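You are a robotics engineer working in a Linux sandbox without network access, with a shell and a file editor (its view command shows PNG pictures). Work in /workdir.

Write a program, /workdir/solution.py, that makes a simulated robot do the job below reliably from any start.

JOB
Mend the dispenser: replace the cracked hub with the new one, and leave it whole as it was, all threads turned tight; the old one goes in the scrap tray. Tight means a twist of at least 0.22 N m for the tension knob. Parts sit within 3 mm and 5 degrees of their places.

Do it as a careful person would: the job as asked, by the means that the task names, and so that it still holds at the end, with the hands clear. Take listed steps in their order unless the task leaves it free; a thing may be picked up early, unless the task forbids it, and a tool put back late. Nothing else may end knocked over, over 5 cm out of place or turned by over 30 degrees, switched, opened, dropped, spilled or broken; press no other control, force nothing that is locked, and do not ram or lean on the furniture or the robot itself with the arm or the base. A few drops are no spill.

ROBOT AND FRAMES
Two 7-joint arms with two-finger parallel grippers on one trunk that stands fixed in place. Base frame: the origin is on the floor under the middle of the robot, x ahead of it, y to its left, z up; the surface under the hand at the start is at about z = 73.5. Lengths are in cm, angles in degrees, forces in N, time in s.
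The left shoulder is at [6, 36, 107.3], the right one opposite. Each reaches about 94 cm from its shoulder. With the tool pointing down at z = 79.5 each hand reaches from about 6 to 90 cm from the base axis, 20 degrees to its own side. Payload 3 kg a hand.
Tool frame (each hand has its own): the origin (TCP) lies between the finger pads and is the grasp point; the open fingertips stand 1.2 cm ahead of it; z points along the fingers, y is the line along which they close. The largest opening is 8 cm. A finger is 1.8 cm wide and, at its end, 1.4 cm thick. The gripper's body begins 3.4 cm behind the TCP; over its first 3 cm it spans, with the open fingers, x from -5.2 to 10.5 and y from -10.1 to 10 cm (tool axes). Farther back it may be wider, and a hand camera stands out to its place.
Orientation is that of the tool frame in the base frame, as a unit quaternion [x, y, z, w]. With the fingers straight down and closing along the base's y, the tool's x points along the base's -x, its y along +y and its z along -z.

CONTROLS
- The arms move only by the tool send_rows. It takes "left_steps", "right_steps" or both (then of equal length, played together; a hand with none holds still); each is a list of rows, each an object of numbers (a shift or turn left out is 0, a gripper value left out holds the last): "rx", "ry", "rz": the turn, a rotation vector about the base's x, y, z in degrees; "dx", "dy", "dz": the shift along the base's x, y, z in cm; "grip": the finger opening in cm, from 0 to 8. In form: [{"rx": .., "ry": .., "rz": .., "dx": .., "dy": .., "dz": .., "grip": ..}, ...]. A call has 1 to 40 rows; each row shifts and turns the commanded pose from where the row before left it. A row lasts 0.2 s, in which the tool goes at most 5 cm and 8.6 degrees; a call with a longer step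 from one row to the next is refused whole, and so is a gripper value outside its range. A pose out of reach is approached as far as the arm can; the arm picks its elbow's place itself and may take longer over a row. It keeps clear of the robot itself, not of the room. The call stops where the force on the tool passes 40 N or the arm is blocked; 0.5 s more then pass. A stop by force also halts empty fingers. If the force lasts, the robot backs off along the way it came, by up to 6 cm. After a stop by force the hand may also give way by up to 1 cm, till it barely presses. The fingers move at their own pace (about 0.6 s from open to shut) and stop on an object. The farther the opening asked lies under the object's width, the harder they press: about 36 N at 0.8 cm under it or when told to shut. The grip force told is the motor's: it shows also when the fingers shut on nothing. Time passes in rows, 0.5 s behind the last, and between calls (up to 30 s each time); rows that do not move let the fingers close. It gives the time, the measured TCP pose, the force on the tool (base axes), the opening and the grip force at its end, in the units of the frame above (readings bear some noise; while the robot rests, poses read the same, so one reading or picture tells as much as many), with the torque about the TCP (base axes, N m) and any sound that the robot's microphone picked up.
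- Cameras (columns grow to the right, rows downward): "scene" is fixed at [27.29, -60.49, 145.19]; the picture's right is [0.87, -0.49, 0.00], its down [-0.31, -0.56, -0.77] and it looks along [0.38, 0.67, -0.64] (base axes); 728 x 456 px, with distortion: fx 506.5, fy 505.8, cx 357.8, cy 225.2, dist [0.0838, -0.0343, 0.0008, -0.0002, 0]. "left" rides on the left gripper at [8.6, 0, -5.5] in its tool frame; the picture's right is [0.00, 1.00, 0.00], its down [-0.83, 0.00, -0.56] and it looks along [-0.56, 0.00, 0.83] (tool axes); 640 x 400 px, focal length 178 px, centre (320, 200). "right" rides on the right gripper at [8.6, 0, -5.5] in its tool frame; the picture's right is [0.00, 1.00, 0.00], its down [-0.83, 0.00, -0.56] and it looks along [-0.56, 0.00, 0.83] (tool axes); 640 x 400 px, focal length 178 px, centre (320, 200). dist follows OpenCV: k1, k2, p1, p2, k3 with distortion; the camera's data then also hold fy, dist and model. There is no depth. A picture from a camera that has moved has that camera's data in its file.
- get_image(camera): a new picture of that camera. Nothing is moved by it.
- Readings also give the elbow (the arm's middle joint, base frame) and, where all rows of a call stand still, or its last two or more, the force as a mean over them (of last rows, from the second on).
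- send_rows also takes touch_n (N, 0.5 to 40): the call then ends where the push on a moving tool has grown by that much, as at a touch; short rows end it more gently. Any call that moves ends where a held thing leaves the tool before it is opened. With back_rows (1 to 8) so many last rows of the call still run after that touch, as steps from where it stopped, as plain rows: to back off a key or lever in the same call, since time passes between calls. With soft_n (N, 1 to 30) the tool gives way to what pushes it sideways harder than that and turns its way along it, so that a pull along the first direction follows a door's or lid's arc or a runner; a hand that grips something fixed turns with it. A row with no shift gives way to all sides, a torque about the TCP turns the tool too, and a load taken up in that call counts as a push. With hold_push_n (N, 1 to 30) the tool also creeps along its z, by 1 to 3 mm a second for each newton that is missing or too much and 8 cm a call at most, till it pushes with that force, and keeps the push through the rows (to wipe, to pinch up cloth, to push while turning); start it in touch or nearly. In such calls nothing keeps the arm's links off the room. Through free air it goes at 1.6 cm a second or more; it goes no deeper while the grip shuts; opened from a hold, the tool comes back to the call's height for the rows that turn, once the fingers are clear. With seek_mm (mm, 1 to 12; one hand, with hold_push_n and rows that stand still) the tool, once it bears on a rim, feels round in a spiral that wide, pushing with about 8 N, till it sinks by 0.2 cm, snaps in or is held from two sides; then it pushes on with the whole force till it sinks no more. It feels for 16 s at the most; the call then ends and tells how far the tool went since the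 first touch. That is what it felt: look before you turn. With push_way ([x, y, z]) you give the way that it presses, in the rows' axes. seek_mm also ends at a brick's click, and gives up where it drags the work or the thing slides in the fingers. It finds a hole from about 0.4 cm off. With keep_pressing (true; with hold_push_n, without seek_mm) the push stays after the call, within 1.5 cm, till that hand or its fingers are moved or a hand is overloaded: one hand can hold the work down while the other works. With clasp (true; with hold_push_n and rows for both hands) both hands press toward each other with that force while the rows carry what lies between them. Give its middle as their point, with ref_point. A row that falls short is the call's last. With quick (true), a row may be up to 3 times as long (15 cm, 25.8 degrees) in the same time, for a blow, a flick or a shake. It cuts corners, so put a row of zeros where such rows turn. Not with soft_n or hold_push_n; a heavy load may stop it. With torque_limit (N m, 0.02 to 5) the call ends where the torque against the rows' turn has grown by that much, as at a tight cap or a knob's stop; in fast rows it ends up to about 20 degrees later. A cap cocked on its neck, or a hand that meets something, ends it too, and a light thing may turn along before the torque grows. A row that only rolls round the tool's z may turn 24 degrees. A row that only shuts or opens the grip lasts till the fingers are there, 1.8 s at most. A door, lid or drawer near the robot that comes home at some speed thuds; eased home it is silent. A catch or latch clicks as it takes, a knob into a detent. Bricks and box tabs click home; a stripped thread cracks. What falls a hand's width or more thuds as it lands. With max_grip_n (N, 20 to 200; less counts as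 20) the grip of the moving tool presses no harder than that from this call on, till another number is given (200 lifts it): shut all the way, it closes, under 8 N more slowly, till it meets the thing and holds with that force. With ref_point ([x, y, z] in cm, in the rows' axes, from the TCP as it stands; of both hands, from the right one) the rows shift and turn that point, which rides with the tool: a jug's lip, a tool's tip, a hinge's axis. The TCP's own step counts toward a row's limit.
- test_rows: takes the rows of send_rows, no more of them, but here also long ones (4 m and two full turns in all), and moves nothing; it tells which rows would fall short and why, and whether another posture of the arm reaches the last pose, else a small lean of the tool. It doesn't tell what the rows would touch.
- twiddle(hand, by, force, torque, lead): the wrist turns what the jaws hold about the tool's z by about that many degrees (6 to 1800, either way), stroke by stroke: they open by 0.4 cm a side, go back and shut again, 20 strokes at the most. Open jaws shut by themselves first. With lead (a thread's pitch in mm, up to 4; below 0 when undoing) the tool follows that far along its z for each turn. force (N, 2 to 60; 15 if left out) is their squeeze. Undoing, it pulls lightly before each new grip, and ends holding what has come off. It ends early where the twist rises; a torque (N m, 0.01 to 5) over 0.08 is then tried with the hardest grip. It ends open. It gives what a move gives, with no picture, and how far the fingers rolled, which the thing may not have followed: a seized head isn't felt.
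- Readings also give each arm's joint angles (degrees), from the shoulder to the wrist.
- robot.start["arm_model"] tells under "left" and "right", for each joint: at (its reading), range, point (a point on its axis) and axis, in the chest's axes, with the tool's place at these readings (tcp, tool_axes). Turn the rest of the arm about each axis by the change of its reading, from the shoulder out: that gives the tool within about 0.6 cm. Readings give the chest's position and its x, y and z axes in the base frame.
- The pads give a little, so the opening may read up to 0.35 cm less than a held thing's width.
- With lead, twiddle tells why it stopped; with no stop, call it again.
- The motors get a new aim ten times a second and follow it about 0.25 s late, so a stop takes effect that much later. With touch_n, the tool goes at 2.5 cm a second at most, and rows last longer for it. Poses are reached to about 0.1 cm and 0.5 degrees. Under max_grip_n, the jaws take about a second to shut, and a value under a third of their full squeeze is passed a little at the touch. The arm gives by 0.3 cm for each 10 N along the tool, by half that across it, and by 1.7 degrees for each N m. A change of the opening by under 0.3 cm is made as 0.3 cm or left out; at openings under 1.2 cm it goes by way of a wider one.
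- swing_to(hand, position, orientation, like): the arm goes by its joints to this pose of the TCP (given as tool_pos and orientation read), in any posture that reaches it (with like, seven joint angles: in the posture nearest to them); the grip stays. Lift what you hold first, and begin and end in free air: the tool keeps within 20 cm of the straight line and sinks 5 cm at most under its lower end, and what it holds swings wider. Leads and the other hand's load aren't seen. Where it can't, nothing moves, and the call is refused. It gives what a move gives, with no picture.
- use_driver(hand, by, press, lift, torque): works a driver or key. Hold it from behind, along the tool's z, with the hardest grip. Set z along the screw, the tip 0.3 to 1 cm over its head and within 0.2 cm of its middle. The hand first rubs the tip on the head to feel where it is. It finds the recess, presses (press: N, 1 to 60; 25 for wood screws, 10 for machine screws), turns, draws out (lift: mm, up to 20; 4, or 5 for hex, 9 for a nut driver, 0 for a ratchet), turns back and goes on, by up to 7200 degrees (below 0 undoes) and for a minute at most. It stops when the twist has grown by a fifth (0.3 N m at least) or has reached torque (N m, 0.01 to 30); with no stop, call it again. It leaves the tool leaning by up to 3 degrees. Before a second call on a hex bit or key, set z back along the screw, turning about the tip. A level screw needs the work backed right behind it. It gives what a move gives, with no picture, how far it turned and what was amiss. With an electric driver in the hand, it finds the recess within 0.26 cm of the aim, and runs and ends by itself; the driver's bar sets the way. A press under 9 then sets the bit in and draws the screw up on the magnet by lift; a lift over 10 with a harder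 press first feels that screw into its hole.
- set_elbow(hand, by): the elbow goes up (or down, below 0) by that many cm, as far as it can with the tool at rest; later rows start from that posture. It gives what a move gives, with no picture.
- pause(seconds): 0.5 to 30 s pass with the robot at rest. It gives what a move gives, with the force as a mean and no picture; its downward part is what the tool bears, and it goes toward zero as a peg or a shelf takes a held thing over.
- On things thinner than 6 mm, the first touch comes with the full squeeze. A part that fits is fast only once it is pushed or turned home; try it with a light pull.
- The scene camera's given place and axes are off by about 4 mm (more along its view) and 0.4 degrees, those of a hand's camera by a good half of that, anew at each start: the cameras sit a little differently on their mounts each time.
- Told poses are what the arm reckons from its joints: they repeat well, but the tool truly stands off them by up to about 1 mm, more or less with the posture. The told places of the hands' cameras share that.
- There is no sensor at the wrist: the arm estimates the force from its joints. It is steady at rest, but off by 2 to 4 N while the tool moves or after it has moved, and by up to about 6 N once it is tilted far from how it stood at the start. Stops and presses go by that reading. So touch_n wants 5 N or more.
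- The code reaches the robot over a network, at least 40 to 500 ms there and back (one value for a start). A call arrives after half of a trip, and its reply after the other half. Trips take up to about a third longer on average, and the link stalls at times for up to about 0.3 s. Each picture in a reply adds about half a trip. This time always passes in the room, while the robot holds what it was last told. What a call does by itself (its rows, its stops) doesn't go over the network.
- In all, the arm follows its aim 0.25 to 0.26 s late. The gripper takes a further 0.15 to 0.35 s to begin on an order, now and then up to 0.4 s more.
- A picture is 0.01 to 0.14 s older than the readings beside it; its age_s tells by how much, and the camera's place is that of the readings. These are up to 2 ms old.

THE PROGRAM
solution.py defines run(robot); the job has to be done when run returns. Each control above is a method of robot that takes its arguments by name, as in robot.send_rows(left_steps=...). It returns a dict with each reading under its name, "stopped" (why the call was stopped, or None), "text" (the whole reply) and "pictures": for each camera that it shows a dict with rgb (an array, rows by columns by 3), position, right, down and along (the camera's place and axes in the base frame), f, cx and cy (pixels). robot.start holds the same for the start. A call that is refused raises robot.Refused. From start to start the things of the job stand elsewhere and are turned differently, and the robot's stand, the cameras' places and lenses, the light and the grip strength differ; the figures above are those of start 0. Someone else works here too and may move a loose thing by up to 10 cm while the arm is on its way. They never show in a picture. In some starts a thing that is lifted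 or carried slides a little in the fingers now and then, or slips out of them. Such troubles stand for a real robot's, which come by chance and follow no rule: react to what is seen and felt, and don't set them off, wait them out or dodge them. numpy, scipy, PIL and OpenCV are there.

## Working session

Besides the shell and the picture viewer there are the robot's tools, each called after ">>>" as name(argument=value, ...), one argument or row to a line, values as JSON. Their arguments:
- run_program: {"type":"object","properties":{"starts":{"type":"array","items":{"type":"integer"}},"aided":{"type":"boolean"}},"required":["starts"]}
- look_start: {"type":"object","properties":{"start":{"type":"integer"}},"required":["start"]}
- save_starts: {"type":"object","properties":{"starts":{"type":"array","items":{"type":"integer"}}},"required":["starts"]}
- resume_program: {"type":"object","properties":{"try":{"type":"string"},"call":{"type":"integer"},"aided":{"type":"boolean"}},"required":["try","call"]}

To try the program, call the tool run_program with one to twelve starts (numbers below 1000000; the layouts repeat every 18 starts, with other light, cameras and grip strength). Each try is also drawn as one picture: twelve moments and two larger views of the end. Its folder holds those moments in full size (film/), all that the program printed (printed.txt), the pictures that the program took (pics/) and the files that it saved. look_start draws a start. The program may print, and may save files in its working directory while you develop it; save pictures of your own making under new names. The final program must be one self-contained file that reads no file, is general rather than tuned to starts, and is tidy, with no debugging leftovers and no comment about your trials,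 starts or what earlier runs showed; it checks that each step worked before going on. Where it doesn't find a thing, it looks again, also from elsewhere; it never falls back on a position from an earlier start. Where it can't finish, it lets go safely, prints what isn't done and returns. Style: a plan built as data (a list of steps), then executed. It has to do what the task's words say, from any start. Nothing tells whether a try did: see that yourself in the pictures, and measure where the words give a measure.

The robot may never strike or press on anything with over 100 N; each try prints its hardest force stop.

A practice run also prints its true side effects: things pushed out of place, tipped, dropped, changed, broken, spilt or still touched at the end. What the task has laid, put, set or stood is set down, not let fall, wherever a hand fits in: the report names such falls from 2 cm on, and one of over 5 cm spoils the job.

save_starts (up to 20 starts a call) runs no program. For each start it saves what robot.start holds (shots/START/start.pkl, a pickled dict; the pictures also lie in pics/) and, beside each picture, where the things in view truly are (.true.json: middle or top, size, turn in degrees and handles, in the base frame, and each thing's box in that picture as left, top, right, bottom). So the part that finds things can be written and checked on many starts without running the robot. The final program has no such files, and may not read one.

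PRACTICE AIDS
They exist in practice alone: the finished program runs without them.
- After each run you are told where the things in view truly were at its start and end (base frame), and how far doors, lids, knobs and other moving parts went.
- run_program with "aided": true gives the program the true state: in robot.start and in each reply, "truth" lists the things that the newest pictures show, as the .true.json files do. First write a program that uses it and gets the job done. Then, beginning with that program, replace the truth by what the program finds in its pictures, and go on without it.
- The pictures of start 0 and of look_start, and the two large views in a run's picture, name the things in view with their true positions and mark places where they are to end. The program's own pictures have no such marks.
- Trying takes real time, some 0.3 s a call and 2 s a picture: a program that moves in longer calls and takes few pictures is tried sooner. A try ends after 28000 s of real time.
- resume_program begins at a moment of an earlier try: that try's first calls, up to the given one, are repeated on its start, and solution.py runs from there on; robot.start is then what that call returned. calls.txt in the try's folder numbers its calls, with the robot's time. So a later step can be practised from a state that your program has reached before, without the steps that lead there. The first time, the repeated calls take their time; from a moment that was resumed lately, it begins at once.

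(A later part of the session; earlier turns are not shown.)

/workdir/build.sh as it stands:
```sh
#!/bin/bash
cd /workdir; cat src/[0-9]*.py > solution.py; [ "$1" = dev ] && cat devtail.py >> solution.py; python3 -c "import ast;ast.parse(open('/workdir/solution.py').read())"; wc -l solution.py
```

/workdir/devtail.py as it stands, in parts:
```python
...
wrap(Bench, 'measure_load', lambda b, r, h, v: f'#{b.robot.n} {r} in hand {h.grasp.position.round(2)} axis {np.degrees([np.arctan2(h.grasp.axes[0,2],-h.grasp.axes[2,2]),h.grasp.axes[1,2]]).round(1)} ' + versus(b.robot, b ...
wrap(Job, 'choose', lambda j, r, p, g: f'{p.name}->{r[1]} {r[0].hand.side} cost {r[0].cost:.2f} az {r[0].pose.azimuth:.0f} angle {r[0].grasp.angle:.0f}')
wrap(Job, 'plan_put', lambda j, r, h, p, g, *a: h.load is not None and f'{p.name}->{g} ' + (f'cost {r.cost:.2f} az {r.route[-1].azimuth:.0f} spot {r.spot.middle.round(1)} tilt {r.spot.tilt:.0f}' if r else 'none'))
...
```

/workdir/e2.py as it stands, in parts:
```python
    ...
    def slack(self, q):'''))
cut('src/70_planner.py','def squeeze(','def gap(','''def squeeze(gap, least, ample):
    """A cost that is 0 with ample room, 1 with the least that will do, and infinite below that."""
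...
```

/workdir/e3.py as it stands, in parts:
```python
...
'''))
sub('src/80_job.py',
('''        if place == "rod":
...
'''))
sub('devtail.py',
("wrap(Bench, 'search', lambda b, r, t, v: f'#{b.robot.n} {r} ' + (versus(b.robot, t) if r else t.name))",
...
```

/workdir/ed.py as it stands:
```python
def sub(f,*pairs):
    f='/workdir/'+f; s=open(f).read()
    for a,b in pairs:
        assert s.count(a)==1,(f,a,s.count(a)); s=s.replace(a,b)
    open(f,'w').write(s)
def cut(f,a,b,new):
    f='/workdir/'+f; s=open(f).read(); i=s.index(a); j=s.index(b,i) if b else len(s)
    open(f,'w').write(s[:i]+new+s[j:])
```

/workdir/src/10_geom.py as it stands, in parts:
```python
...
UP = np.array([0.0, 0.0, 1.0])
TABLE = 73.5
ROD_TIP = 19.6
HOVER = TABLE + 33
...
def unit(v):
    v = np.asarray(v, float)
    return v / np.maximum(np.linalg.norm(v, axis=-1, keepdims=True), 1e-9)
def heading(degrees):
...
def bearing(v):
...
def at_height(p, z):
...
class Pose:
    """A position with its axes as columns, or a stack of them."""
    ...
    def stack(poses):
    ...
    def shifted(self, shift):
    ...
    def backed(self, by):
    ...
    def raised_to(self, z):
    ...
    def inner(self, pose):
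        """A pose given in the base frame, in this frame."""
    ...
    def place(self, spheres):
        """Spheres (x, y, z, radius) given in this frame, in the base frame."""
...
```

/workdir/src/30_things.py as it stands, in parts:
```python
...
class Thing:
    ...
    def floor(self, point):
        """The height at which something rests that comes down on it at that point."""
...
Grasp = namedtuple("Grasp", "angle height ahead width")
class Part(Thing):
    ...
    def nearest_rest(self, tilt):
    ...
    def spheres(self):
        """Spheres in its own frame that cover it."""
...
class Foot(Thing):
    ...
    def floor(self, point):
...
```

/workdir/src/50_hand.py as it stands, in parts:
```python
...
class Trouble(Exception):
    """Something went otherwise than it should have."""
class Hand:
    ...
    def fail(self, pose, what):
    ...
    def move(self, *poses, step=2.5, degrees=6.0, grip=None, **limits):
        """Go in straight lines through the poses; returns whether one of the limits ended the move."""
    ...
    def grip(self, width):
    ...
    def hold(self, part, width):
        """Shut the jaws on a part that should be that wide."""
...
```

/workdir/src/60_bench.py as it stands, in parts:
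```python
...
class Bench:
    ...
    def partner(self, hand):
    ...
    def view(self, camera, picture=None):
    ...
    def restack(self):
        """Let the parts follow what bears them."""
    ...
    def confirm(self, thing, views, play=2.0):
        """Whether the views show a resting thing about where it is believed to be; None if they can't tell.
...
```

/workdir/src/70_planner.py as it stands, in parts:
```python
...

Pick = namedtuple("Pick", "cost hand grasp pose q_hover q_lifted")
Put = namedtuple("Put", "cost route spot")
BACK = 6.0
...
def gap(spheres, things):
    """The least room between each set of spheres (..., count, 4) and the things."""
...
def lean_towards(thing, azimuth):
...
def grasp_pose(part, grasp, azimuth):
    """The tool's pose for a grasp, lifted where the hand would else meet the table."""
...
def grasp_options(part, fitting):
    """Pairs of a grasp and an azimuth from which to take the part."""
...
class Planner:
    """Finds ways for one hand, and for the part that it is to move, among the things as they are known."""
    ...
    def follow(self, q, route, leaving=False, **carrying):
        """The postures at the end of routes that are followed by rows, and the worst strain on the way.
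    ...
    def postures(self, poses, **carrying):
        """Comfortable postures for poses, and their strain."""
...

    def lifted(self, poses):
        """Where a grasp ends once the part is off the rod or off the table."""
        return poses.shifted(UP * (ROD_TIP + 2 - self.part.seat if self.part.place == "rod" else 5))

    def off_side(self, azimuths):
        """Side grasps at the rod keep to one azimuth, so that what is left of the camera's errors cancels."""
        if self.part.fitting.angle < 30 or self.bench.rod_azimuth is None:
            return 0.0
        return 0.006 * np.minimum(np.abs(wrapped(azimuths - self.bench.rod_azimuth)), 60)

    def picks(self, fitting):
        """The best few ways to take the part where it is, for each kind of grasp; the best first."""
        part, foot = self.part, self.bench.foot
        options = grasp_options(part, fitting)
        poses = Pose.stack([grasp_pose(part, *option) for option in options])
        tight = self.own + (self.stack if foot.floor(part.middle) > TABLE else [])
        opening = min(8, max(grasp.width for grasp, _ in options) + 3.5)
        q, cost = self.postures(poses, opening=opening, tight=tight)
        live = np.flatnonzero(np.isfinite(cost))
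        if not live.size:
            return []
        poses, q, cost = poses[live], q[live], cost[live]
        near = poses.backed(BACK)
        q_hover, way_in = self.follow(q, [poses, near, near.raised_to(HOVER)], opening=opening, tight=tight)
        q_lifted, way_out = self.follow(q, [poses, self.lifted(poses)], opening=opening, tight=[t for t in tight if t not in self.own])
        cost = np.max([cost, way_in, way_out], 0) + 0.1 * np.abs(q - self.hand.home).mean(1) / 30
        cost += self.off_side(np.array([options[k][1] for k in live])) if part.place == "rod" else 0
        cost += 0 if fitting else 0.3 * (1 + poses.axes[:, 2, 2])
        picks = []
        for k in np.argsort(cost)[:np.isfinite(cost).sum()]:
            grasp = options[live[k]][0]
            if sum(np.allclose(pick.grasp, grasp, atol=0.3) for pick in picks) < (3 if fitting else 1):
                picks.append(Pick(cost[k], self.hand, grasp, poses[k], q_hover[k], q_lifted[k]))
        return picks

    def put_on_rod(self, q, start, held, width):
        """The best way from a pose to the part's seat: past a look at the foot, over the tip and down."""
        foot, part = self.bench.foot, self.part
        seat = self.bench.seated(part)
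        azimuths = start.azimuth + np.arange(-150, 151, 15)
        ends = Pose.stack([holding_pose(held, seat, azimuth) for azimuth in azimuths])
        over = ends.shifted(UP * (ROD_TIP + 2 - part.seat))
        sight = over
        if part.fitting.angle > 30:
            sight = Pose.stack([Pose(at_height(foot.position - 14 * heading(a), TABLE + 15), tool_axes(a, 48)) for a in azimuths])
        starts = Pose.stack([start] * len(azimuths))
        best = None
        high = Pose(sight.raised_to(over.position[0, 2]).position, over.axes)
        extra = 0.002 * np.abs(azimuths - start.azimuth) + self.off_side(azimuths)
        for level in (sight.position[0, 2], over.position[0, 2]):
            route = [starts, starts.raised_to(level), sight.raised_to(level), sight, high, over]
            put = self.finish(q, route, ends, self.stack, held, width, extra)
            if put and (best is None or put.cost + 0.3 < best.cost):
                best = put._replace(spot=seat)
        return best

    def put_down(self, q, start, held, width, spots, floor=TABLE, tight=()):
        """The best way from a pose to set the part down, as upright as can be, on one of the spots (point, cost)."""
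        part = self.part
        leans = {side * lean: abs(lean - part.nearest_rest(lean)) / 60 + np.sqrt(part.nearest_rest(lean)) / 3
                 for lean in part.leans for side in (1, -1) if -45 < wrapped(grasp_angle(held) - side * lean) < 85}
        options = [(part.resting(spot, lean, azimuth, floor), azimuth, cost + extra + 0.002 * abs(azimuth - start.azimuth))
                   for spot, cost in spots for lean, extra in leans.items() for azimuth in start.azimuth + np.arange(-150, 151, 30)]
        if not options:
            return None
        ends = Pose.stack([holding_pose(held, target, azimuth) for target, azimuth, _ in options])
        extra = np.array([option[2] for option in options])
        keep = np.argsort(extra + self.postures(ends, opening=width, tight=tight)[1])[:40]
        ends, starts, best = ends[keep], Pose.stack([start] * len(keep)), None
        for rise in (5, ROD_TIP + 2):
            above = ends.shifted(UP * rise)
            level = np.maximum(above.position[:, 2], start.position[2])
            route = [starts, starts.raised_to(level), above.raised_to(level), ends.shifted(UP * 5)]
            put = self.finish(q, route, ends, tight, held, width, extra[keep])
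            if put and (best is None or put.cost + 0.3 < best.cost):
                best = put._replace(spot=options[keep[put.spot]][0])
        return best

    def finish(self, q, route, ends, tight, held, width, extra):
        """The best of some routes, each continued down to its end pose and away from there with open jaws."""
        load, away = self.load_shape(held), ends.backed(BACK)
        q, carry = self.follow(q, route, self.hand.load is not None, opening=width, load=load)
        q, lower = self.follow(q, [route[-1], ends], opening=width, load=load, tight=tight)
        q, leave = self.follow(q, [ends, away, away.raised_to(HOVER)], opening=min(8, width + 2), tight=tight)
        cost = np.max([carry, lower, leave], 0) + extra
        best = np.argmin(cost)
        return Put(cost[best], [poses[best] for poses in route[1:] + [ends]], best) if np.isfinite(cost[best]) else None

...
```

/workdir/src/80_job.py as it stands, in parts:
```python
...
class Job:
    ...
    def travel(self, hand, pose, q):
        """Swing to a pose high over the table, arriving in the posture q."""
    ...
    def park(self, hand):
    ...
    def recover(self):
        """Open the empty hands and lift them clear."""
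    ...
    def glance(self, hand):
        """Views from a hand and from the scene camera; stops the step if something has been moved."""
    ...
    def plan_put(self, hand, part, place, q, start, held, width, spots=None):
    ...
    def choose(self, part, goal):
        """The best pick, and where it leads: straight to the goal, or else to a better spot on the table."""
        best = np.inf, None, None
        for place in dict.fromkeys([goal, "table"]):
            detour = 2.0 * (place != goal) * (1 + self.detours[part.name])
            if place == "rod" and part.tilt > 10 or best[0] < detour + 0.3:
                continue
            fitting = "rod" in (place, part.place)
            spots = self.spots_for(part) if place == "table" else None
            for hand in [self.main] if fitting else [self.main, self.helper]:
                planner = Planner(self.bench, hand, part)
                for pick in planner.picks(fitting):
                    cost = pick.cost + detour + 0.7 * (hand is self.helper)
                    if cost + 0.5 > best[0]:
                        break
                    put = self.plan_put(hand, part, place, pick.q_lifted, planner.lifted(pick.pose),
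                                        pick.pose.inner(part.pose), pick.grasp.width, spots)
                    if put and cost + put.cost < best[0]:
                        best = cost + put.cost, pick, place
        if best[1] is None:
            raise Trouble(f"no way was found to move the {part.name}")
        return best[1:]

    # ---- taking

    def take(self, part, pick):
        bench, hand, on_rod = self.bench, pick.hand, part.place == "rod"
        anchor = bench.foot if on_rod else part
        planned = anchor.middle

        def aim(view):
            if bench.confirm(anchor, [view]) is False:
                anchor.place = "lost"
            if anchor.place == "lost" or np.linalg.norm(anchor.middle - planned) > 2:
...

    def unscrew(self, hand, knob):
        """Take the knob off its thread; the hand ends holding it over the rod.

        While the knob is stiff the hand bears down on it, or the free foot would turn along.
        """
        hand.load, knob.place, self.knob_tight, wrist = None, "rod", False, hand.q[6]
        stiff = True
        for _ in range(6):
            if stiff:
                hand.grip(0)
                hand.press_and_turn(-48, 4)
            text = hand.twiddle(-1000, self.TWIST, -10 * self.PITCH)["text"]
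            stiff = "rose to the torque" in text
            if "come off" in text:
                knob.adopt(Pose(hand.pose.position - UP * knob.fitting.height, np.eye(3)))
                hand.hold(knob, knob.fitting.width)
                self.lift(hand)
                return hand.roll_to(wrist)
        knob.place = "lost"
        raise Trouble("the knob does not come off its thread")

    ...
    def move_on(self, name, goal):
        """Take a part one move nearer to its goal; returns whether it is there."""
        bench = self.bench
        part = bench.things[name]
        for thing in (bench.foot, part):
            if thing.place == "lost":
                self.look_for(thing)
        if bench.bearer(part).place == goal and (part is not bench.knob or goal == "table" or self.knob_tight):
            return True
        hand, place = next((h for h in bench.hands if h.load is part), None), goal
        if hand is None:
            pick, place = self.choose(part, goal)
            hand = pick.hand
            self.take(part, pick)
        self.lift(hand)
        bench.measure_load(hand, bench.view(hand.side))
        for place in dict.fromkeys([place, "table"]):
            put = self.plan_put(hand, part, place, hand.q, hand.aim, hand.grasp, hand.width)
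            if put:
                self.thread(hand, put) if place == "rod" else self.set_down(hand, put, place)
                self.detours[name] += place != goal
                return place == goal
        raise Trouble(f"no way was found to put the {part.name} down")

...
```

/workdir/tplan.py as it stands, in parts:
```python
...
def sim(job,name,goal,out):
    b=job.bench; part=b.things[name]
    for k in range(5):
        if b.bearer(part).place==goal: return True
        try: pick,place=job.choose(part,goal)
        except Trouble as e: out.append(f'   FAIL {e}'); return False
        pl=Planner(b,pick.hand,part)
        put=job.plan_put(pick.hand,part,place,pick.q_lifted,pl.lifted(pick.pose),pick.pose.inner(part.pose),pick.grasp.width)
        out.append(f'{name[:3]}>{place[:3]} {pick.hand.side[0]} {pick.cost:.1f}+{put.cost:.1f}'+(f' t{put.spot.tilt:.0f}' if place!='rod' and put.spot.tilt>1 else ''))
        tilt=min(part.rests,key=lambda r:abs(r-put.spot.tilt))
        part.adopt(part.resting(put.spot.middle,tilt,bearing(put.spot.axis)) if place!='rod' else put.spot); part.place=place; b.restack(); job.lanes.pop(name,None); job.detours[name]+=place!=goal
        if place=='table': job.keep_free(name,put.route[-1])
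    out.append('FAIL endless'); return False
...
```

```bash
cd /workdir; python3 - <<'EOF'
from ed import *
cut('src/70_planner.py','    def picks(self, fitting):','    def put_on_rod','''    def approaches(self, options, onward, tight):
        """Of some pairs of a grasp and an azimuth, those that can be reached and then shifted onward; the best first."""
        poses = Pose.stack([grasp_pose(self.part, *option) for option in options])
        opening = min(8, max(grasp.width for grasp, _ in options) + 3.5)
        q, cost = self.postures(poses, opening=opening, tight=self.own + tight)
        live = np.flatnonzero(np.isfinite(cost))
        if not live.size:
            return []
        poses, q, cost = poses[live], q[live], cost[live]
        near = poses.backed(BACK)
        q_hover, way_in = self.follow(q, [poses, near, near.raised_to(HOVER)], opening=opening, tight=self.own + tight)
        q_onward, way_out = self.follow(q, [poses, poses.shifted(onward)], opening=opening, tight=tight)
        cost = np.max([cost, way_in, way_out], 0) + 0.1 * np.abs(q - self.hand.home).mean(1) / 30
        if self.part.place == "rod":
            cost += self.off_side(np.array([options[k][1] for k in live]))
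        if options[0][0] != self.part.fitting:
            cost += 0.3 * (1 + poses.axes[:, 2, 2])
        return [Pick(cost[k], self.hand, options[live[k]][0], poses[k], q_hover[k], poses[k].shifted(onward), q_onward[k])
                for k in np.argsort(cost)[:np.isfinite(cost).sum()]]

    def picks(self, fitting):
        """The best few ways to take the part and lift it, for each kind of grasp; the best first."""
        part, picks = self.part, []
        lift = UP * (ROD_TIP + 2 - part.seat if part.place == "rod" else 5)
        tight = self.stack if self.bench.foot.floor(part.middle) > TABLE else []
        for pick in self.approaches(grasp_options(part, fitting), lift, tight):
            if sum(np.allclose(pick.grasp, other.grasp, atol=0.3) for other in picks) < (3 if fitting else 1):
                picks.append(pick)
        return picks

    def drags(self):
        """Ways to pinch the part from any side and draw it over the table to where it lies freer; the best first."""
        part = self.part
        shifts = np.array([8 * heading(a) for a in range(0, 360, 20)])
        shape = part.pose.place(part.spheres())
        room = sum(np.minimum(gap(shape + np.pad(shifts * share, ((0, 0), (0, 1)))[:, None], self.things), 12 * share) / share
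                   for share in (0.2, 0.5, 1))
        options = [(Grasp(tilt + lean_towards(part, azimuth), part.height / 2, 0.2, 2 * part.radius), azimuth)
                   for azimuth in range(-180, 180, 15) for tilt in (-18, 0, 18, 34, 46)]
        return self.approaches(options, shifts[np.argmax(room)], self.things)

''')
cut('src/70_planner.py','    def lifted(self, poses):','    def off_side','')
sub('src/70_planner.py',('"cost hand grasp pose q_hover q_lifted"','"cost hand grasp pose q_hover onward q_onward"'),
("""        extra = np.array([option[2] for option in options])
""","""        extra = np.array([cost + self.lies_awkwardly(target) for target, _, cost in options])
"""),
("""    def finish(self, q, route""","""    def lies_awkwardly(self, target):
        \"\"\"A part that has to be laid down is the harder to stand up later, the more its top points away from the arm.\"\"\"
        away = unit(at_height(target.position - self.arm.shoulder, 0))
        return (target.nearest_rest(target.tilt) > 0) * (1 + target.axis @ away)

    def finish(self, q, route"""))
sub('src/80_job.py',("""                planner = Planner(self.bench, hand, part)
                for pick in planner.picks(fitting):
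""","""                for pick in Planner(self.bench, hand, part).picks(fitting):
"""),
("""                    put = self.plan_put(hand, part, place, pick.q_lifted, planner.lifted(pick.pose),
                                        pick.pose.inner(part.pose), pick.grasp.width, spots)
""","""                    held = pick.pose.inner(part.pose)
                    put = self.plan_put(hand, part, place, pick.q_onward, pick.onward, held, pick.grasp.width, spots)
"""),
("""        if best[1] is None:
            raise Trouble(f"no way was found to move the {part.name}")
        return best[1:]
""","""        return best[1:]
"""),
('''"""The best pick, and where it leads: straight to the goal, or else to a better spot on the table."""''','''"""The best pick, if any, and where it leads: straight to the goal, or else to a better spot on the table."""'''))
cut('src/80_job.py','    def take(self, part, pick):','    def unscrew','''    def reach(self, part, pick):
        """Bring the open jaws around a part, aiming by what the hand sees on its way."""
        bench, hand = self.bench, pick.hand
        anchor = bench.foot if part.place == "rod" else part
        planned, lean = anchor.middle, part.axis

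        def aim(view):
            if bench.confirm(anchor, [view]) is False:
                anchor.place = "lost"
            if anchor.place == "lost" or np.linalg.norm(anchor.middle - planned) > 2:
                raise Trouble(f"the {anchor.name} is not where it was")
            veer = bearing(part.axis) - bearing(lean) if 10 < part.tilt < 170 else 0
            return grasp_pose(part, pick.grasp, pick.pose.azimuth + veer)

        self.park(bench.partner(hand))
        self.travel(hand, pick.pose.backed(BACK).raised_to(HOVER), pick.q_hover)
        hand.move(aim(self.glance(hand)).backed(BACK), grip=pick.grasp.width + 3.5)
        pose = aim(bench.view(hand.side))
        hand.clear = False
        hand.move(pose.backed(1.5), step=0.5, touch_n=9)
        hand.move(pose, step=0.25, touch_n=7)
        if np.linalg.norm(hand.pose.position - pose.position) > 0.4:
            hand.fail(pose, f"met something on its way to the {part.name}")

    def take(self, part, pick):
        hand, on_rod = pick.hand, part.place == "rod"
        self.reach(part, pick)
        if on_rod and part.fitting.angle > 30:
            self.bench.rod_azimuth = pick.pose.azimuth
        try:
            hand.hold(part, pick.grasp.width)
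        except Trouble:
            part.place = "lost"
            raise
        self.lanes.pop(part.name, None)
        if on_rod and part is self.bench.knob:
            self.unscrew(hand, part)

    def drag_clear(self, part):
        """Draw a part that can't be taken where it lies away from its neighbours."""
        hands = self.bench.hands if part.place == "table" else []
        pick = min((p for hand in hands for p in Planner(self.bench, hand, part).drags()), key=lambda p: p.cost, default=None)
        if pick is None:
            part.place = "lost"
            raise Trouble(f"no way was found to move the {part.name}")
        self.reach(part, pick)
        hand, shift, part.place = pick.hand, pick.onward.position - pick.pose.position, "lost"
        hand.grip(0)
        hand.move(hand.aim.shifted(shift + UP * 0.3), step=0.5, touch_n=12)
        part.position = part.position + shift
        self.recover()

''')
sub('src/80_job.py',("""            pick, place = self.choose(part, goal)
            hand = pick.hand
""","""            pick, place = self.choose(part, goal)
            if pick is None:
                self.drag_clear(part)
                return False
            hand = pick.hand
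"""))
sub('tplan.py',("""        try: pick,place=job.choose(part,goal)
        except Trouble as e: out.append(f'   FAIL {e}'); return False
""","""        pick,place=job.choose(part,goal)
        if pick is None:
            pick=min((p for h in b.hands for p in Planner(b,h,part).drags()),key=lambda p:p.cost,default=None) if part.place=='table' else None
            if pick is None: out.append('NOWAY'); return False
            part.position=part.position+pick.onward.position-pick.pose.position; b.restack(); out.append(f'DRAG {pick.hand.side[0]} {pick.cost:.1f}'); continue
"""),("pick.q_lifted,pl.lifted(pick.pose)","pick.q_onward,pick.onward"),("range(5)","range(7)"))
sub('devtail.py',("lambda j, r, p, g: f'{p.name}->{r[1]}","lambda j, r, p, g: 'NONE' if r[0] is None else f'{p.name}->{r[1]}"))
EOF
export OMP_NUM_THREADS=1 OPENBLAS_NUM_THREADS=1; (python3 tmc.py "range(0,18,2)" 0 "range(4,17)" > v/mc0a.txt 2>&1 &) ; (python3 tmc.py "range(1,18,2)" 0 "range(4,17)" > v/mc0b.txt 2>&1 &); sleep 570; cat v/mc0?.txt | cut -c1-4 | sort | uniq -c;  grep -h -v ^OK v/mc0?.txt | sort -k3,3V | cut -c1-220 | head -40
```

```text
      1 
      7 FAIL
     78 OK  
FAIL 3 c8 plug t180 at [83. 31.] az 80 near foot 0.7 NOWAY 1s
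FAIL 1 c13 cracked hub t0 at [75. 14.] az 0 near foot 0.4 NOWAY 2sgrep: v/mc0a.txt: binary file matches
```

```bash
cd /workdir; pgrep -af tmc.py; ./build.sh dev; cat v/mc0?.txt | tr -d '\0' | grep -a DRAG | cut -c1-200 | head -24
```

```text
1948 solution.py
OK   2 c4 new hub t121 at [66. -2.] az 172 near foot 0.8 DRAG r 0.1 | new>tab l 1.0+2.6 t45 | new>rod l 0.1+0.0 14s
FAIL 2 c5 new hub t180 at [86. -2.] az -101 near leaflet 0.4 DRAG r 1.0 | new>tab r 0.2+6.2 t121 | new>tab r 0.1+5.3 t121 | new>tab r 0.1+5.3 t121 | new>tab r 0.1+5.3 t121 | new>tab r 0.1+5.3 t121 | n
OK   2 c7 plug t58 at [59. 16.] az 38 near foot 1.9 DRAG l 0.1 | plu>tab l 0.1+0.4 t10 | plu>rod l 0.1+0.0 4s
OK   1 c16 knob t90 at [67. 29.] az 148 near foot 1.4 DRAG l 0.1 | kno>tab l 0.1+0.6 t18 | kno>rod l 0.1+0.1 4s
OK   3 c11 knob t54 at [66. 27.] az 140 near foot 0.3 DRAG l 0.1 | kno>tab l 0.1+0.1 | kno>rod l 0.1+0.0 4s
OK   3 c14 cracked hub t121 at [81. 18.] az 65 near foot 1.9 DRAG l 0.4 | DRAG l 0.1 | cra>tab l 0.9+1.5 t45 | cra>tra l 0.1+0.5 t26 25s
OK   5 c14 cracked hub t121 at [ 80. -16.] az 0 near tray 0.7 DRAG r 0.1 | cra>tra r 0.2+5.5 t121 19s
OK   7 c4 new hub t121 at [69.  3.] az -145 near foot 1.9 DRAG r 0.1 | new>tab l 1.1+1.4 t45 | new>rod l 0.2+0.1 8s
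```

>>> run_program(
  starts=[18,19,20,21,22,23,24,25,26,27,28,31],
  aided=true,
)

```text
start 18: the program ran to its end; ended at 768 s after 233 calls; force stops 0; side effects: none; picture: runs/017_start18/film.png
truly, at the start (base frame, cm): dispenser foot middle [68.9, 11.0, 83.3], turned -103.0 degrees; hub middle [59.4, -11.6, 75.0], turned 144.0 degrees; green film roll middle [68.9, 11.0, 80.0], turned -103.0 degrees; black roll plug middle [68.9, 11.0, 83.3], turned -103.0 degrees; dispenser grip middle [68.9, 11.0, 88.5], turned -103.0 degrees; tension knob middle [68.9, 11.0, 93.6], turned -103.0 degrees; cracked hub middle [68.9, 11.0, 76.7], turned -103.0 degrees; scrap top [61.0, -26.0, 73.9], turned -90.0 degrees; scrap tray middle [61.0, -26.0, 75.2], turned -90.0 degrees
truly, at the end (base frame, cm): dispenser foot middle [68.9, 10.9, 83.3], turned -109.0 degrees; hub middle [68.9, 11.0, 76.7], turned 91.0 degrees; green film roll middle [68.9, 11.0, 80.0], turned -58.0 degrees; black roll plug middle [68.9, 11.0, 83.3], turned -16.0 degrees; dispenser grip middle [68.9, 11.0, 88.5], turned -4.0 degrees; tension knob middle [68.9, 10.9, 93.6], turned 130.0 degrees; cracked hub middle [61.0, -25.5, 75.4], turned -99.0 degrees; scrap top [61.0, -26.0, 73.9], turned -90.0 degrees
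While trying to fit the new hub: the new hub has slipped out of the jaws.

start 19: the program ran to its end; ended at 867 s after 267 calls; force stops 0; side effects: none; picture: runs/017_start19/film.png
truly, at the start (base frame, cm): dispenser foot middle [67.1, 19.6, 83.3], turned -117.0 degrees; hub middle [74.8, 3.6, 75.0], turned -174.0 degrees; green film roll middle [67.1, 19.6, 80.0], turned -117.0 degrees; black roll plug middle [67.1, 19.6, 83.3], turned -117.0 degrees; dispenser grip middle [67.1, 19.6, 88.5], turned -117.0 degrees; tension knob middle [67.1, 19.6, 93.6], turned -117.0 degrees; cracked hub middle [67.1, 19.6, 76.7], turned -117.0 degrees; scrap top [74.8, -11.3, 73.9], turned 5.0 degrees; scrap tray middle [74.8, -11.3, 75.2], turned 5.0 degrees
truly, at the end (base frame, cm): dispenser foot middle [67.0, 19.7, 83.3], turned -124.0 degrees; hub middle [67.1, 19.6, 76.7], turned -115.0 degrees; green film roll middle [67.1, 19.6, 80.0], turned -119.0 degrees; black roll plug middle [67.1, 19.6, 83.3], turned -79.0 degrees; dispenser grip middle [67.0, 19.7, 88.5], turned -21.0 degrees; tension knob middle [67.0, 19.7, 93.6], turned -63.0 degrees; cracked hub middle [74.9, -11.7, 75.4], turned -153.0 degrees; scrap top [74.8, -11.3, 73.9], turned 5.0 degrees
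While trying to put the cracked hub in the scrap tray: the cracked hub has slipped out of the jaws.
While trying to fit the grip: the grip has slipped out of the jaws.

start 20: the program ran to its end; ended at 712 s after 237 calls; force stops 0; side effects: none; picture: runs/017_start20/film.png
truly, at the start (base frame, cm): dispenser foot middle [63.7, 6.6, 83.3], turned -17.0 degrees; hub middle [78.3, -8.4, 75.0], turned 43.0 degrees; green film roll middle [63.7, 6.6, 80.0], turned -17.0 degrees; black roll plug middle [63.7, 6.6, 83.3], turned -17.0 degrees; dispenser grip middle [63.7, 6.6, 88.5], turned -17.0 degrees; tension knob middle [63.7, 6.6, 93.6], turned -17.0 degrees; cracked hub middle [63.7, 6.6, 76.7], turned -17.0 degrees; scrap top [61.0, -21.0, 73.9], turned -90.0 degrees; scrap tray middle [61.0, -21.0, 75.2], turned -90.0 degrees; leaflet middle [88.7, 22.7, 86.8], turned -96.0 degrees
truly, at the end (base frame, cm): dispenser foot middle [63.6, 6.6, 83.3], turned -22.0 degrees; hub middle [63.6, 6.5, 76.7], turned 9.0 degrees; green film roll middle [63.6, 6.5, 80.0], turned 58.0 degrees; black roll plug middle [63.6, 6.6, 83.3], turned 100.0 degrees; dispenser grip middle [63.6, 6.6, 88.5], turned 65.0 degrees; tension knob middle [63.6, 6.6, 93.6], turned 30.0 degrees; cracked hub middle [61.1, -20.7, 75.4], turned -18.0 degrees; scrap top [61.0, -21.0, 73.9], turned -90.0 degrees

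start 21: the program ran to its end; ended at 750 s after 217 calls; force stops 0; side effects: none; picture: runs/017_start21/film.png
truly, at the start (base frame, cm): dispenser foot middle [73.9, 25.3, 83.3], turned -88.0 degrees; hub middle [61.1, 11.5, 75.0], turned 118.0 degrees; green film roll middle [73.9, 25.3, 80.0], turned -88.0 degrees; black roll plug middle [73.9, 25.3, 83.3], turned -88.0 degrees; dispenser grip middle [73.9, 25.3, 88.5], turned -88.0 degrees; tension knob middle [73.9, 25.3, 93.6], turned -88.0 degrees; cracked hub middle [73.9, 25.3, 76.7], turned -88.0 degrees; scrap top [71.0, -16.0, 73.9], turned -90.0 degrees; scrap tray middle [71.0, -16.0, 75.2], turned -90.0 degrees
truly, at the end (base frame, cm): dispenser foot middle [73.9, 25.3, 83.3], turned -91.0 degrees; hub middle [73.9, 25.2, 76.7], turned 117.0 degrees; green film roll middle [74.0, 25.3, 80.0], turned -70.0 degrees; black roll plug middle [73.9, 25.3, 83.3], turned -28.0 degrees; dispenser grip middle [73.8, 25.3, 88.5], turned 17.0 degrees; tension knob middle [73.9, 25.3, 93.6], turned 150.0 degrees; cracked hub middle [71.2, -16.0, 75.4], turned -121.0 degrees; scrap top [71.0, -16.0, 73.9], turned -90.0 degrees

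start 22: the program ran to its end; ended at 1033 s after 540 calls; force stops 0; side effects: none; picture: runs/017_start22/film.png
truly, at the start (base frame, cm): dispenser foot middle [55.7, 17.2, 83.3], turned -76.0 degrees; hub middle [72.7, 7.3, 75.0], turned -128.0 degrees; green film roll middle [55.7, 17.2, 80.0], turned -76.0 degrees; black roll plug middle [55.7, 17.2, 83.3], turned -76.0 degrees; dispenser grip middle [55.7, 17.2, 88.5], turned -76.0 degrees; tension knob middle [55.7, 17.2, 93.6], turned -76.0 degrees; cracked hub middle [55.7, 17.2, 76.7], turned -76.0 degrees; scrap top [58.8, -5.5, 73.9], turned 167.0 degrees; scrap tray middle [58.8, -5.5, 75.2], turned 167.0 degrees
truly, at the end (base frame, cm): dispenser foot middle [55.7, 17.1, 83.3], turned -76.0 degrees; hub middle [55.6, 17.1, 76.7], turned -172.0 degrees; green film roll middle [55.6, 17.1, 80.0], turned -35.0 degrees; black roll plug middle [55.5, 17.0, 93.5], turned -10.0 degrees; dispenser grip middle [71.0, 47.1, 77.2], turned 32.0 degrees; tension knob middle [47.0, 38.0, 74.8], turned 105.0 degrees; cracked hub middle [59.0, -5.1, 75.4], turned -102.0 degrees; scrap top [58.8, -5.5, 73.9], turned 167.0 degrees
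While trying to fit the roll: the roll is not to be seen on its seat.
While trying to fit the roll: no way was found to move the roll.
While trying to fit the plug: the plug is nowhere to be seen.
While trying to fit the plug: the plug is nowhere to be seen.
While trying to fit the plug: the plug is nowhere to be seen.
While trying to fit the plug: the plug is nowhere to be seen.
While trying to fit the plug: the plug is nowhere to be seen.
While trying to fit the plug: the plug is nowhere to be seen.
While trying to fit the plug: the plug is nowhere to be seen.
While trying to fit the plug: the plug is nowhere to be seen.
While trying to fit the plug: the plug is nowhere to be seen.
While trying to fit the plug: the plug is nowhere to be seen.
While trying to fit the plug: the plug is nowhere to be seen.
While trying to fit the plug: the plug is nowhere to be seen.
Not done: fit the plug; fit the grip; screw the knob on tight.

start 23: the program ran to its end; ended at 712 s after 237 calls; force stops 0; side effects: none; picture: runs/017_start23/film.png
truly, at the start (base frame, cm): dispenser foot middle [80.2, 32.2, 83.3], turned -134.0 degrees; hub middle [79.5, 13.2, 75.0], turned 175.0 degrees; green film roll middle [80.2, 32.2, 80.0], turned -134.0 degrees; black roll plug middle [80.2, 32.2, 83.3], turned -134.0 degrees; dispenser grip middle [80.2, 32.2, 88.5], turned -134.0 degrees; tension knob middle [80.2, 32.2, 93.6], turned -134.0 degrees; cracked hub middle [80.2, 32.2, 76.7], turned -134.0 degrees; scrap top [85.7, -7.2, 73.9], turned 62.0 degrees
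truly, at the end (base frame, cm): dispenser foot middle [80.2, 32.2, 83.3], turned -135.0 degrees; hub middle [80.2, 32.2, 76.7], turned -157.0 degrees; green film roll middle [80.2, 32.1, 80.0], turned 96.0 degrees; black roll plug middle [80.2, 32.2, 83.3], turned 137.0 degrees; dispenser grip middle [80.1, 32.1, 88.5], turned -28.0 degrees; tension knob middle [80.2, 32.2, 93.6], turned -77.0 degrees; cracked hub middle [85.6, -7.6, 75.4], turned -141.0 degrees; scrap top [85.7, -7.2, 73.9], turned 62.0 degrees

start 24: the program ran to its end; ended at 808 s after 236 calls; force stops 0; side effects: none; picture: runs/017_start24/film.png
truly, at the start (base frame, cm): dispenser foot middle [72.2, 19.6, 83.3], turned -145.0 degrees; hub middle [75.6, -0.4, 75.0], turned -158.0 degrees; green film roll middle [72.2, 19.6, 80.0], turned -145.0 degrees; black roll plug middle [72.2, 19.6, 83.3], turned -145.0 degrees; dispenser grip middle [72.2, 19.6, 88.5], turned -145.0 degrees; tension knob middle [72.2, 19.6, 93.6], turned -145.0 degrees; cracked hub middle [72.2, 19.6, 76.7], turned -145.0 degrees; scrap top [66.0, -16.0, 73.9], turned -90.0 degrees
truly, at the end (base frame, cm): dispenser foot middle [72.2, 19.6, 83.3], turned -146.0 degrees; hub middle [72.2, 19.6, 76.7], turned -145.0 degrees; green film roll middle [72.2, 19.5, 80.0], turned -140.0 degrees; black roll plug middle [72.2, 19.6, 83.3], turned -98.0 degrees; dispenser grip middle [72.2, 19.5, 88.5], turned -39.0 degrees; tension knob middle [72.2, 19.6, 93.6], turned -89.0 degrees; cracked hub middle [66.5, -15.9, 75.4], turned -149.0 degrees; scrap top [66.0, -16.0, 73.9], turned -90.0 degrees

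start 25: the program ran to its end; ended at 670 s after 215 calls; force stops 0; side effects: none; picture: runs/017_start25/film.png
truly, at the start (base frame, cm): dispenser foot middle [64.2, 13.0, 83.3], turned -104.0 degrees; hub middle [79.3, 23.0, 75.0], turned 151.0 degrees; green film roll middle [64.2, 13.0, 80.0], turned -104.0 degrees; black roll plug middle [64.2, 13.0, 83.3], turned -104.0 degrees; dispenser grip middle [64.2, 13.0, 88.5], turned -104.0 degrees; tension knob middle [64.2, 13.0, 93.6], turned -104.0 degrees; cracked hub middle [64.2, 13.0, 76.7], turned -104.0 degrees; scrap top [66.0, -11.0, 73.9], turned -90.0 degrees; scrap tray middle [66.0, -11.0, 75.2], turned -90.0 degrees
truly, at the end (base frame, cm): dispenser foot middle [64.2, 13.0, 83.3], turned -104.0 degrees; hub middle [64.2, 13.0, 76.7], turned 113.0 degrees; green film roll middle [64.2, 13.0, 80.0], turned -158.0 degrees; black roll plug middle [64.2, 12.9, 83.3], turned -117.0 degrees; dispenser grip middle [64.2, 13.0, 88.5], turned -6.0 degrees; tension knob middle [64.2, 13.0, 93.6], turned -50.0 degrees; cracked hub middle [66.0, -11.0, 75.4], turned -105.0 degrees; scrap top [66.0, -11.0, 73.9], turned -90.0 degrees

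start 26: the program ran to its end; ended at 724 s after 235 calls; force stops 0; side effects: none; picture: runs/017_start26/film.png
truly, at the start (base frame, cm): dispenser foot middle [68.7, 19.6, 83.3], turned -71.0 degrees; hub middle [79.2, -0.1, 75.0], turned 38.0 degrees; green film roll middle [68.7, 19.6, 80.0], turned -71.0 degrees; black roll plug middle [68.7, 19.6, 83.3], turned -71.0 degrees; dispenser grip middle [68.7, 19.6, 88.5], turned -71.0 degrees; tension knob middle [68.7, 19.6, 93.6], turned -71.0 degrees; cracked hub middle [68.7, 19.6, 76.7], turned -71.0 degrees; scrap top [71.0, -16.0, 73.9], turned -90.0 degrees; scrap tray middle [71.0, -16.0, 75.2], turned -90.0 degrees
truly, at the end (base frame, cm): dispenser foot middle [68.5, 19.2, 83.3], turned -75.0 degrees; hub middle [68.5, 19.2, 76.7], turned 65.0 degrees; green film roll middle [68.5, 19.2, 80.0], turned -69.0 degrees; black roll plug middle [68.5, 19.2, 83.3], turned -26.0 degrees; dispenser grip middle [68.5, 19.2, 88.5], turned 34.0 degrees; tension knob middle [68.5, 19.2, 93.6], turned 167.0 degrees; cracked hub middle [71.2, -16.0, 75.4], turned -96.0 degrees; scrap top [71.0, -16.0, 73.9], turned -90.0 degrees

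start 27: the program ran to its end; ended at 730 s after 246 calls; force stops 0; side effects: none; picture: runs/017_start27/film.png
truly, at the start (base frame, cm): dispenser foot middle [69.6, 21.2, 83.3], turned -121.0 degrees; hub middle [78.0, 6.6, 75.0], turned -13.0 degrees; green film roll middle [69.6, 21.2, 80.0], turned -121.0 degrees; black roll plug middle [69.6, 21.2, 83.3], turned -121.0 degrees; dispenser grip middle [69.6, 21.2, 88.5], turned -121.0 degrees; tension knob middle [69.6, 21.2, 93.6], turned -121.0 degrees; cracked hub middle [69.6, 21.2, 76.7], turned -121.0 degrees; scrap top [66.0, -11.0, 73.9], turned -90.0 degrees; scrap tray middle [66.0, -11.0, 75.2], turned -90.0 degrees
truly, at the end (base frame, cm): dispenser foot middle [69.4, 21.2, 83.3], turned -122.0 degrees; hub middle [69.5, 21.2, 76.7], turned 30.0 degrees; green film roll middle [69.5, 21.1, 80.0], turned -116.0 degrees; black roll plug middle [69.5, 21.2, 83.3], turned -76.0 degrees; dispenser grip middle [69.4, 21.3, 88.5], turned -16.0 degrees; tension knob middle [69.4, 21.2, 93.6], turned 115.0 degrees; cracked hub middle [66.0, -10.9, 75.4], turned -125.0 degrees; scrap top [66.0, -11.0, 73.9], turned -90.0 degrees

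start 28: the program ran to its end; ended at 648 s after 214 calls; force stops 0; side effects: none; picture: runs/017_start28/film.png
truly, at the start (base frame, cm): dispenser foot middle [60.4, 8.1, 83.3], turned -114.0 degrees; hub middle [68.7, -7.6, 75.0], turned 84.0 degrees; green film roll middle [60.4, 8.1, 80.0], turned -114.0 degrees; black roll plug middle [60.4, 8.1, 83.3], turned -114.0 degrees; dispenser grip middle [60.4, 8.1, 88.5], turned -114.0 degrees; tension knob middle [60.3, 8.1, 93.6], turned -114.0 degrees; cracked hub middle [60.4, 8.1, 76.7], turned -114.0 degrees; scrap top [56.0, -26.0, 73.9], turned -90.0 degrees; scrap tray middle [56.0, -26.0, 75.2], turned -90.0 degrees; leaflet middle [89.1, 0.8, 86.8], turned -94.0 degrees
truly, at the end (base frame, cm): dispenser foot middle [60.3, 8.0, 83.3], turned -122.0 degrees; hub middle [60.3, 8.0, 76.7], turned 106.0 degrees; green film roll middle [60.4, 8.0, 80.0], turned -115.0 degrees; black roll plug middle [60.3, 8.0, 83.3], turned -74.0 degrees; dispenser grip middle [60.2, 8.0, 88.5], turned -15.0 degrees; tension knob middle [60.3, 8.0, 93.6], turned 114.0 degrees; cracked hub middle [56.1, -26.1, 75.4], turned -174.0 degrees; scrap top [56.0, -26.0, 73.9], turned -90.0 degrees

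start 31: the program ran to its end; ended at 742 s after 235 calls; force stops 0; side effects: none; picture: runs/017_start31/film.png
truly, at the start (base frame, cm): dispenser foot middle [67.2, -1.6, 83.3], turned -73.0 degrees; hub middle [87.1, -10.4, 75.0], turned -88.0 degrees; green film roll middle [67.2, -1.6, 80.0], turned -73.0 degrees; black roll plug middle [67.2, -1.6, 83.3], turned -73.0 degrees; dispenser grip middle [67.2, -1.6, 88.5], turned -73.0 degrees; tension knob middle [67.2, -1.6, 93.6], turned -73.0 degrees; cracked hub middle [67.2, -1.6, 76.7], turned -73.0 degrees; scrap top [71.0, -26.0, 73.9], turned -90.0 degrees; scrap tray middle [71.0, -26.0, 75.2], turned -90.0 degrees
truly, at the end (base frame, cm): dispenser foot middle [67.2, -1.6, 83.3], turned -73.0 degrees; hub middle [67.2, -1.7, 76.7], turned -102.0 degrees; green film roll middle [67.2, -1.7, 80.0], turned -83.0 degrees; black roll plug middle [67.2, -1.6, 83.3], turned -45.0 degrees; dispenser grip middle [67.2, -1.6, 88.5], turned -27.0 degrees; tension knob middle [67.2, -1.6, 93.6], turned 171.0 degrees; cracked hub middle [70.8, -26.0, 75.4], turned -71.0 degrees; scrap top [71.0, -26.0, 73.9], turned -90.0 degrees
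```

```bash
cd /workdir; ls; wc -l src/*.py; ls runs | tail -15
```

```text
base0.py
build.sh
dev.py
devtail.py
e1.py
e2.py
e3.py
ed.py
mm.py
mont.py
pics
pr.sh
rl.py
runs
shots
solution.py
src
src_v13
start0
t1.py
t10.py
t11.py
t12.py
t13.py
t14.py
t15.py
t16.py
t17.py
t18.py
t2.py
t3.py
t4.py
t5.py
t6.py
t7.py
t8.py
t9.py
tmc.py
tplan.py
v
  121 src/10_geom.py
  112 src/20_arm.py
  216 src/30_things.py
  389 src/40_vision.py
  130 src/50_hand.py
  165 src/60_bench.py
  275 src/70_planner.py
  428 src/80_job.py
   50 src/90_run.py
 1886 total
014_start9
015_start7
016_start7
017_start18
017_start19
017_start20
017_start21
017_start22
017_start23
017_start24
017_start25
017_start26
017_start27
017_start28
017_start31
```

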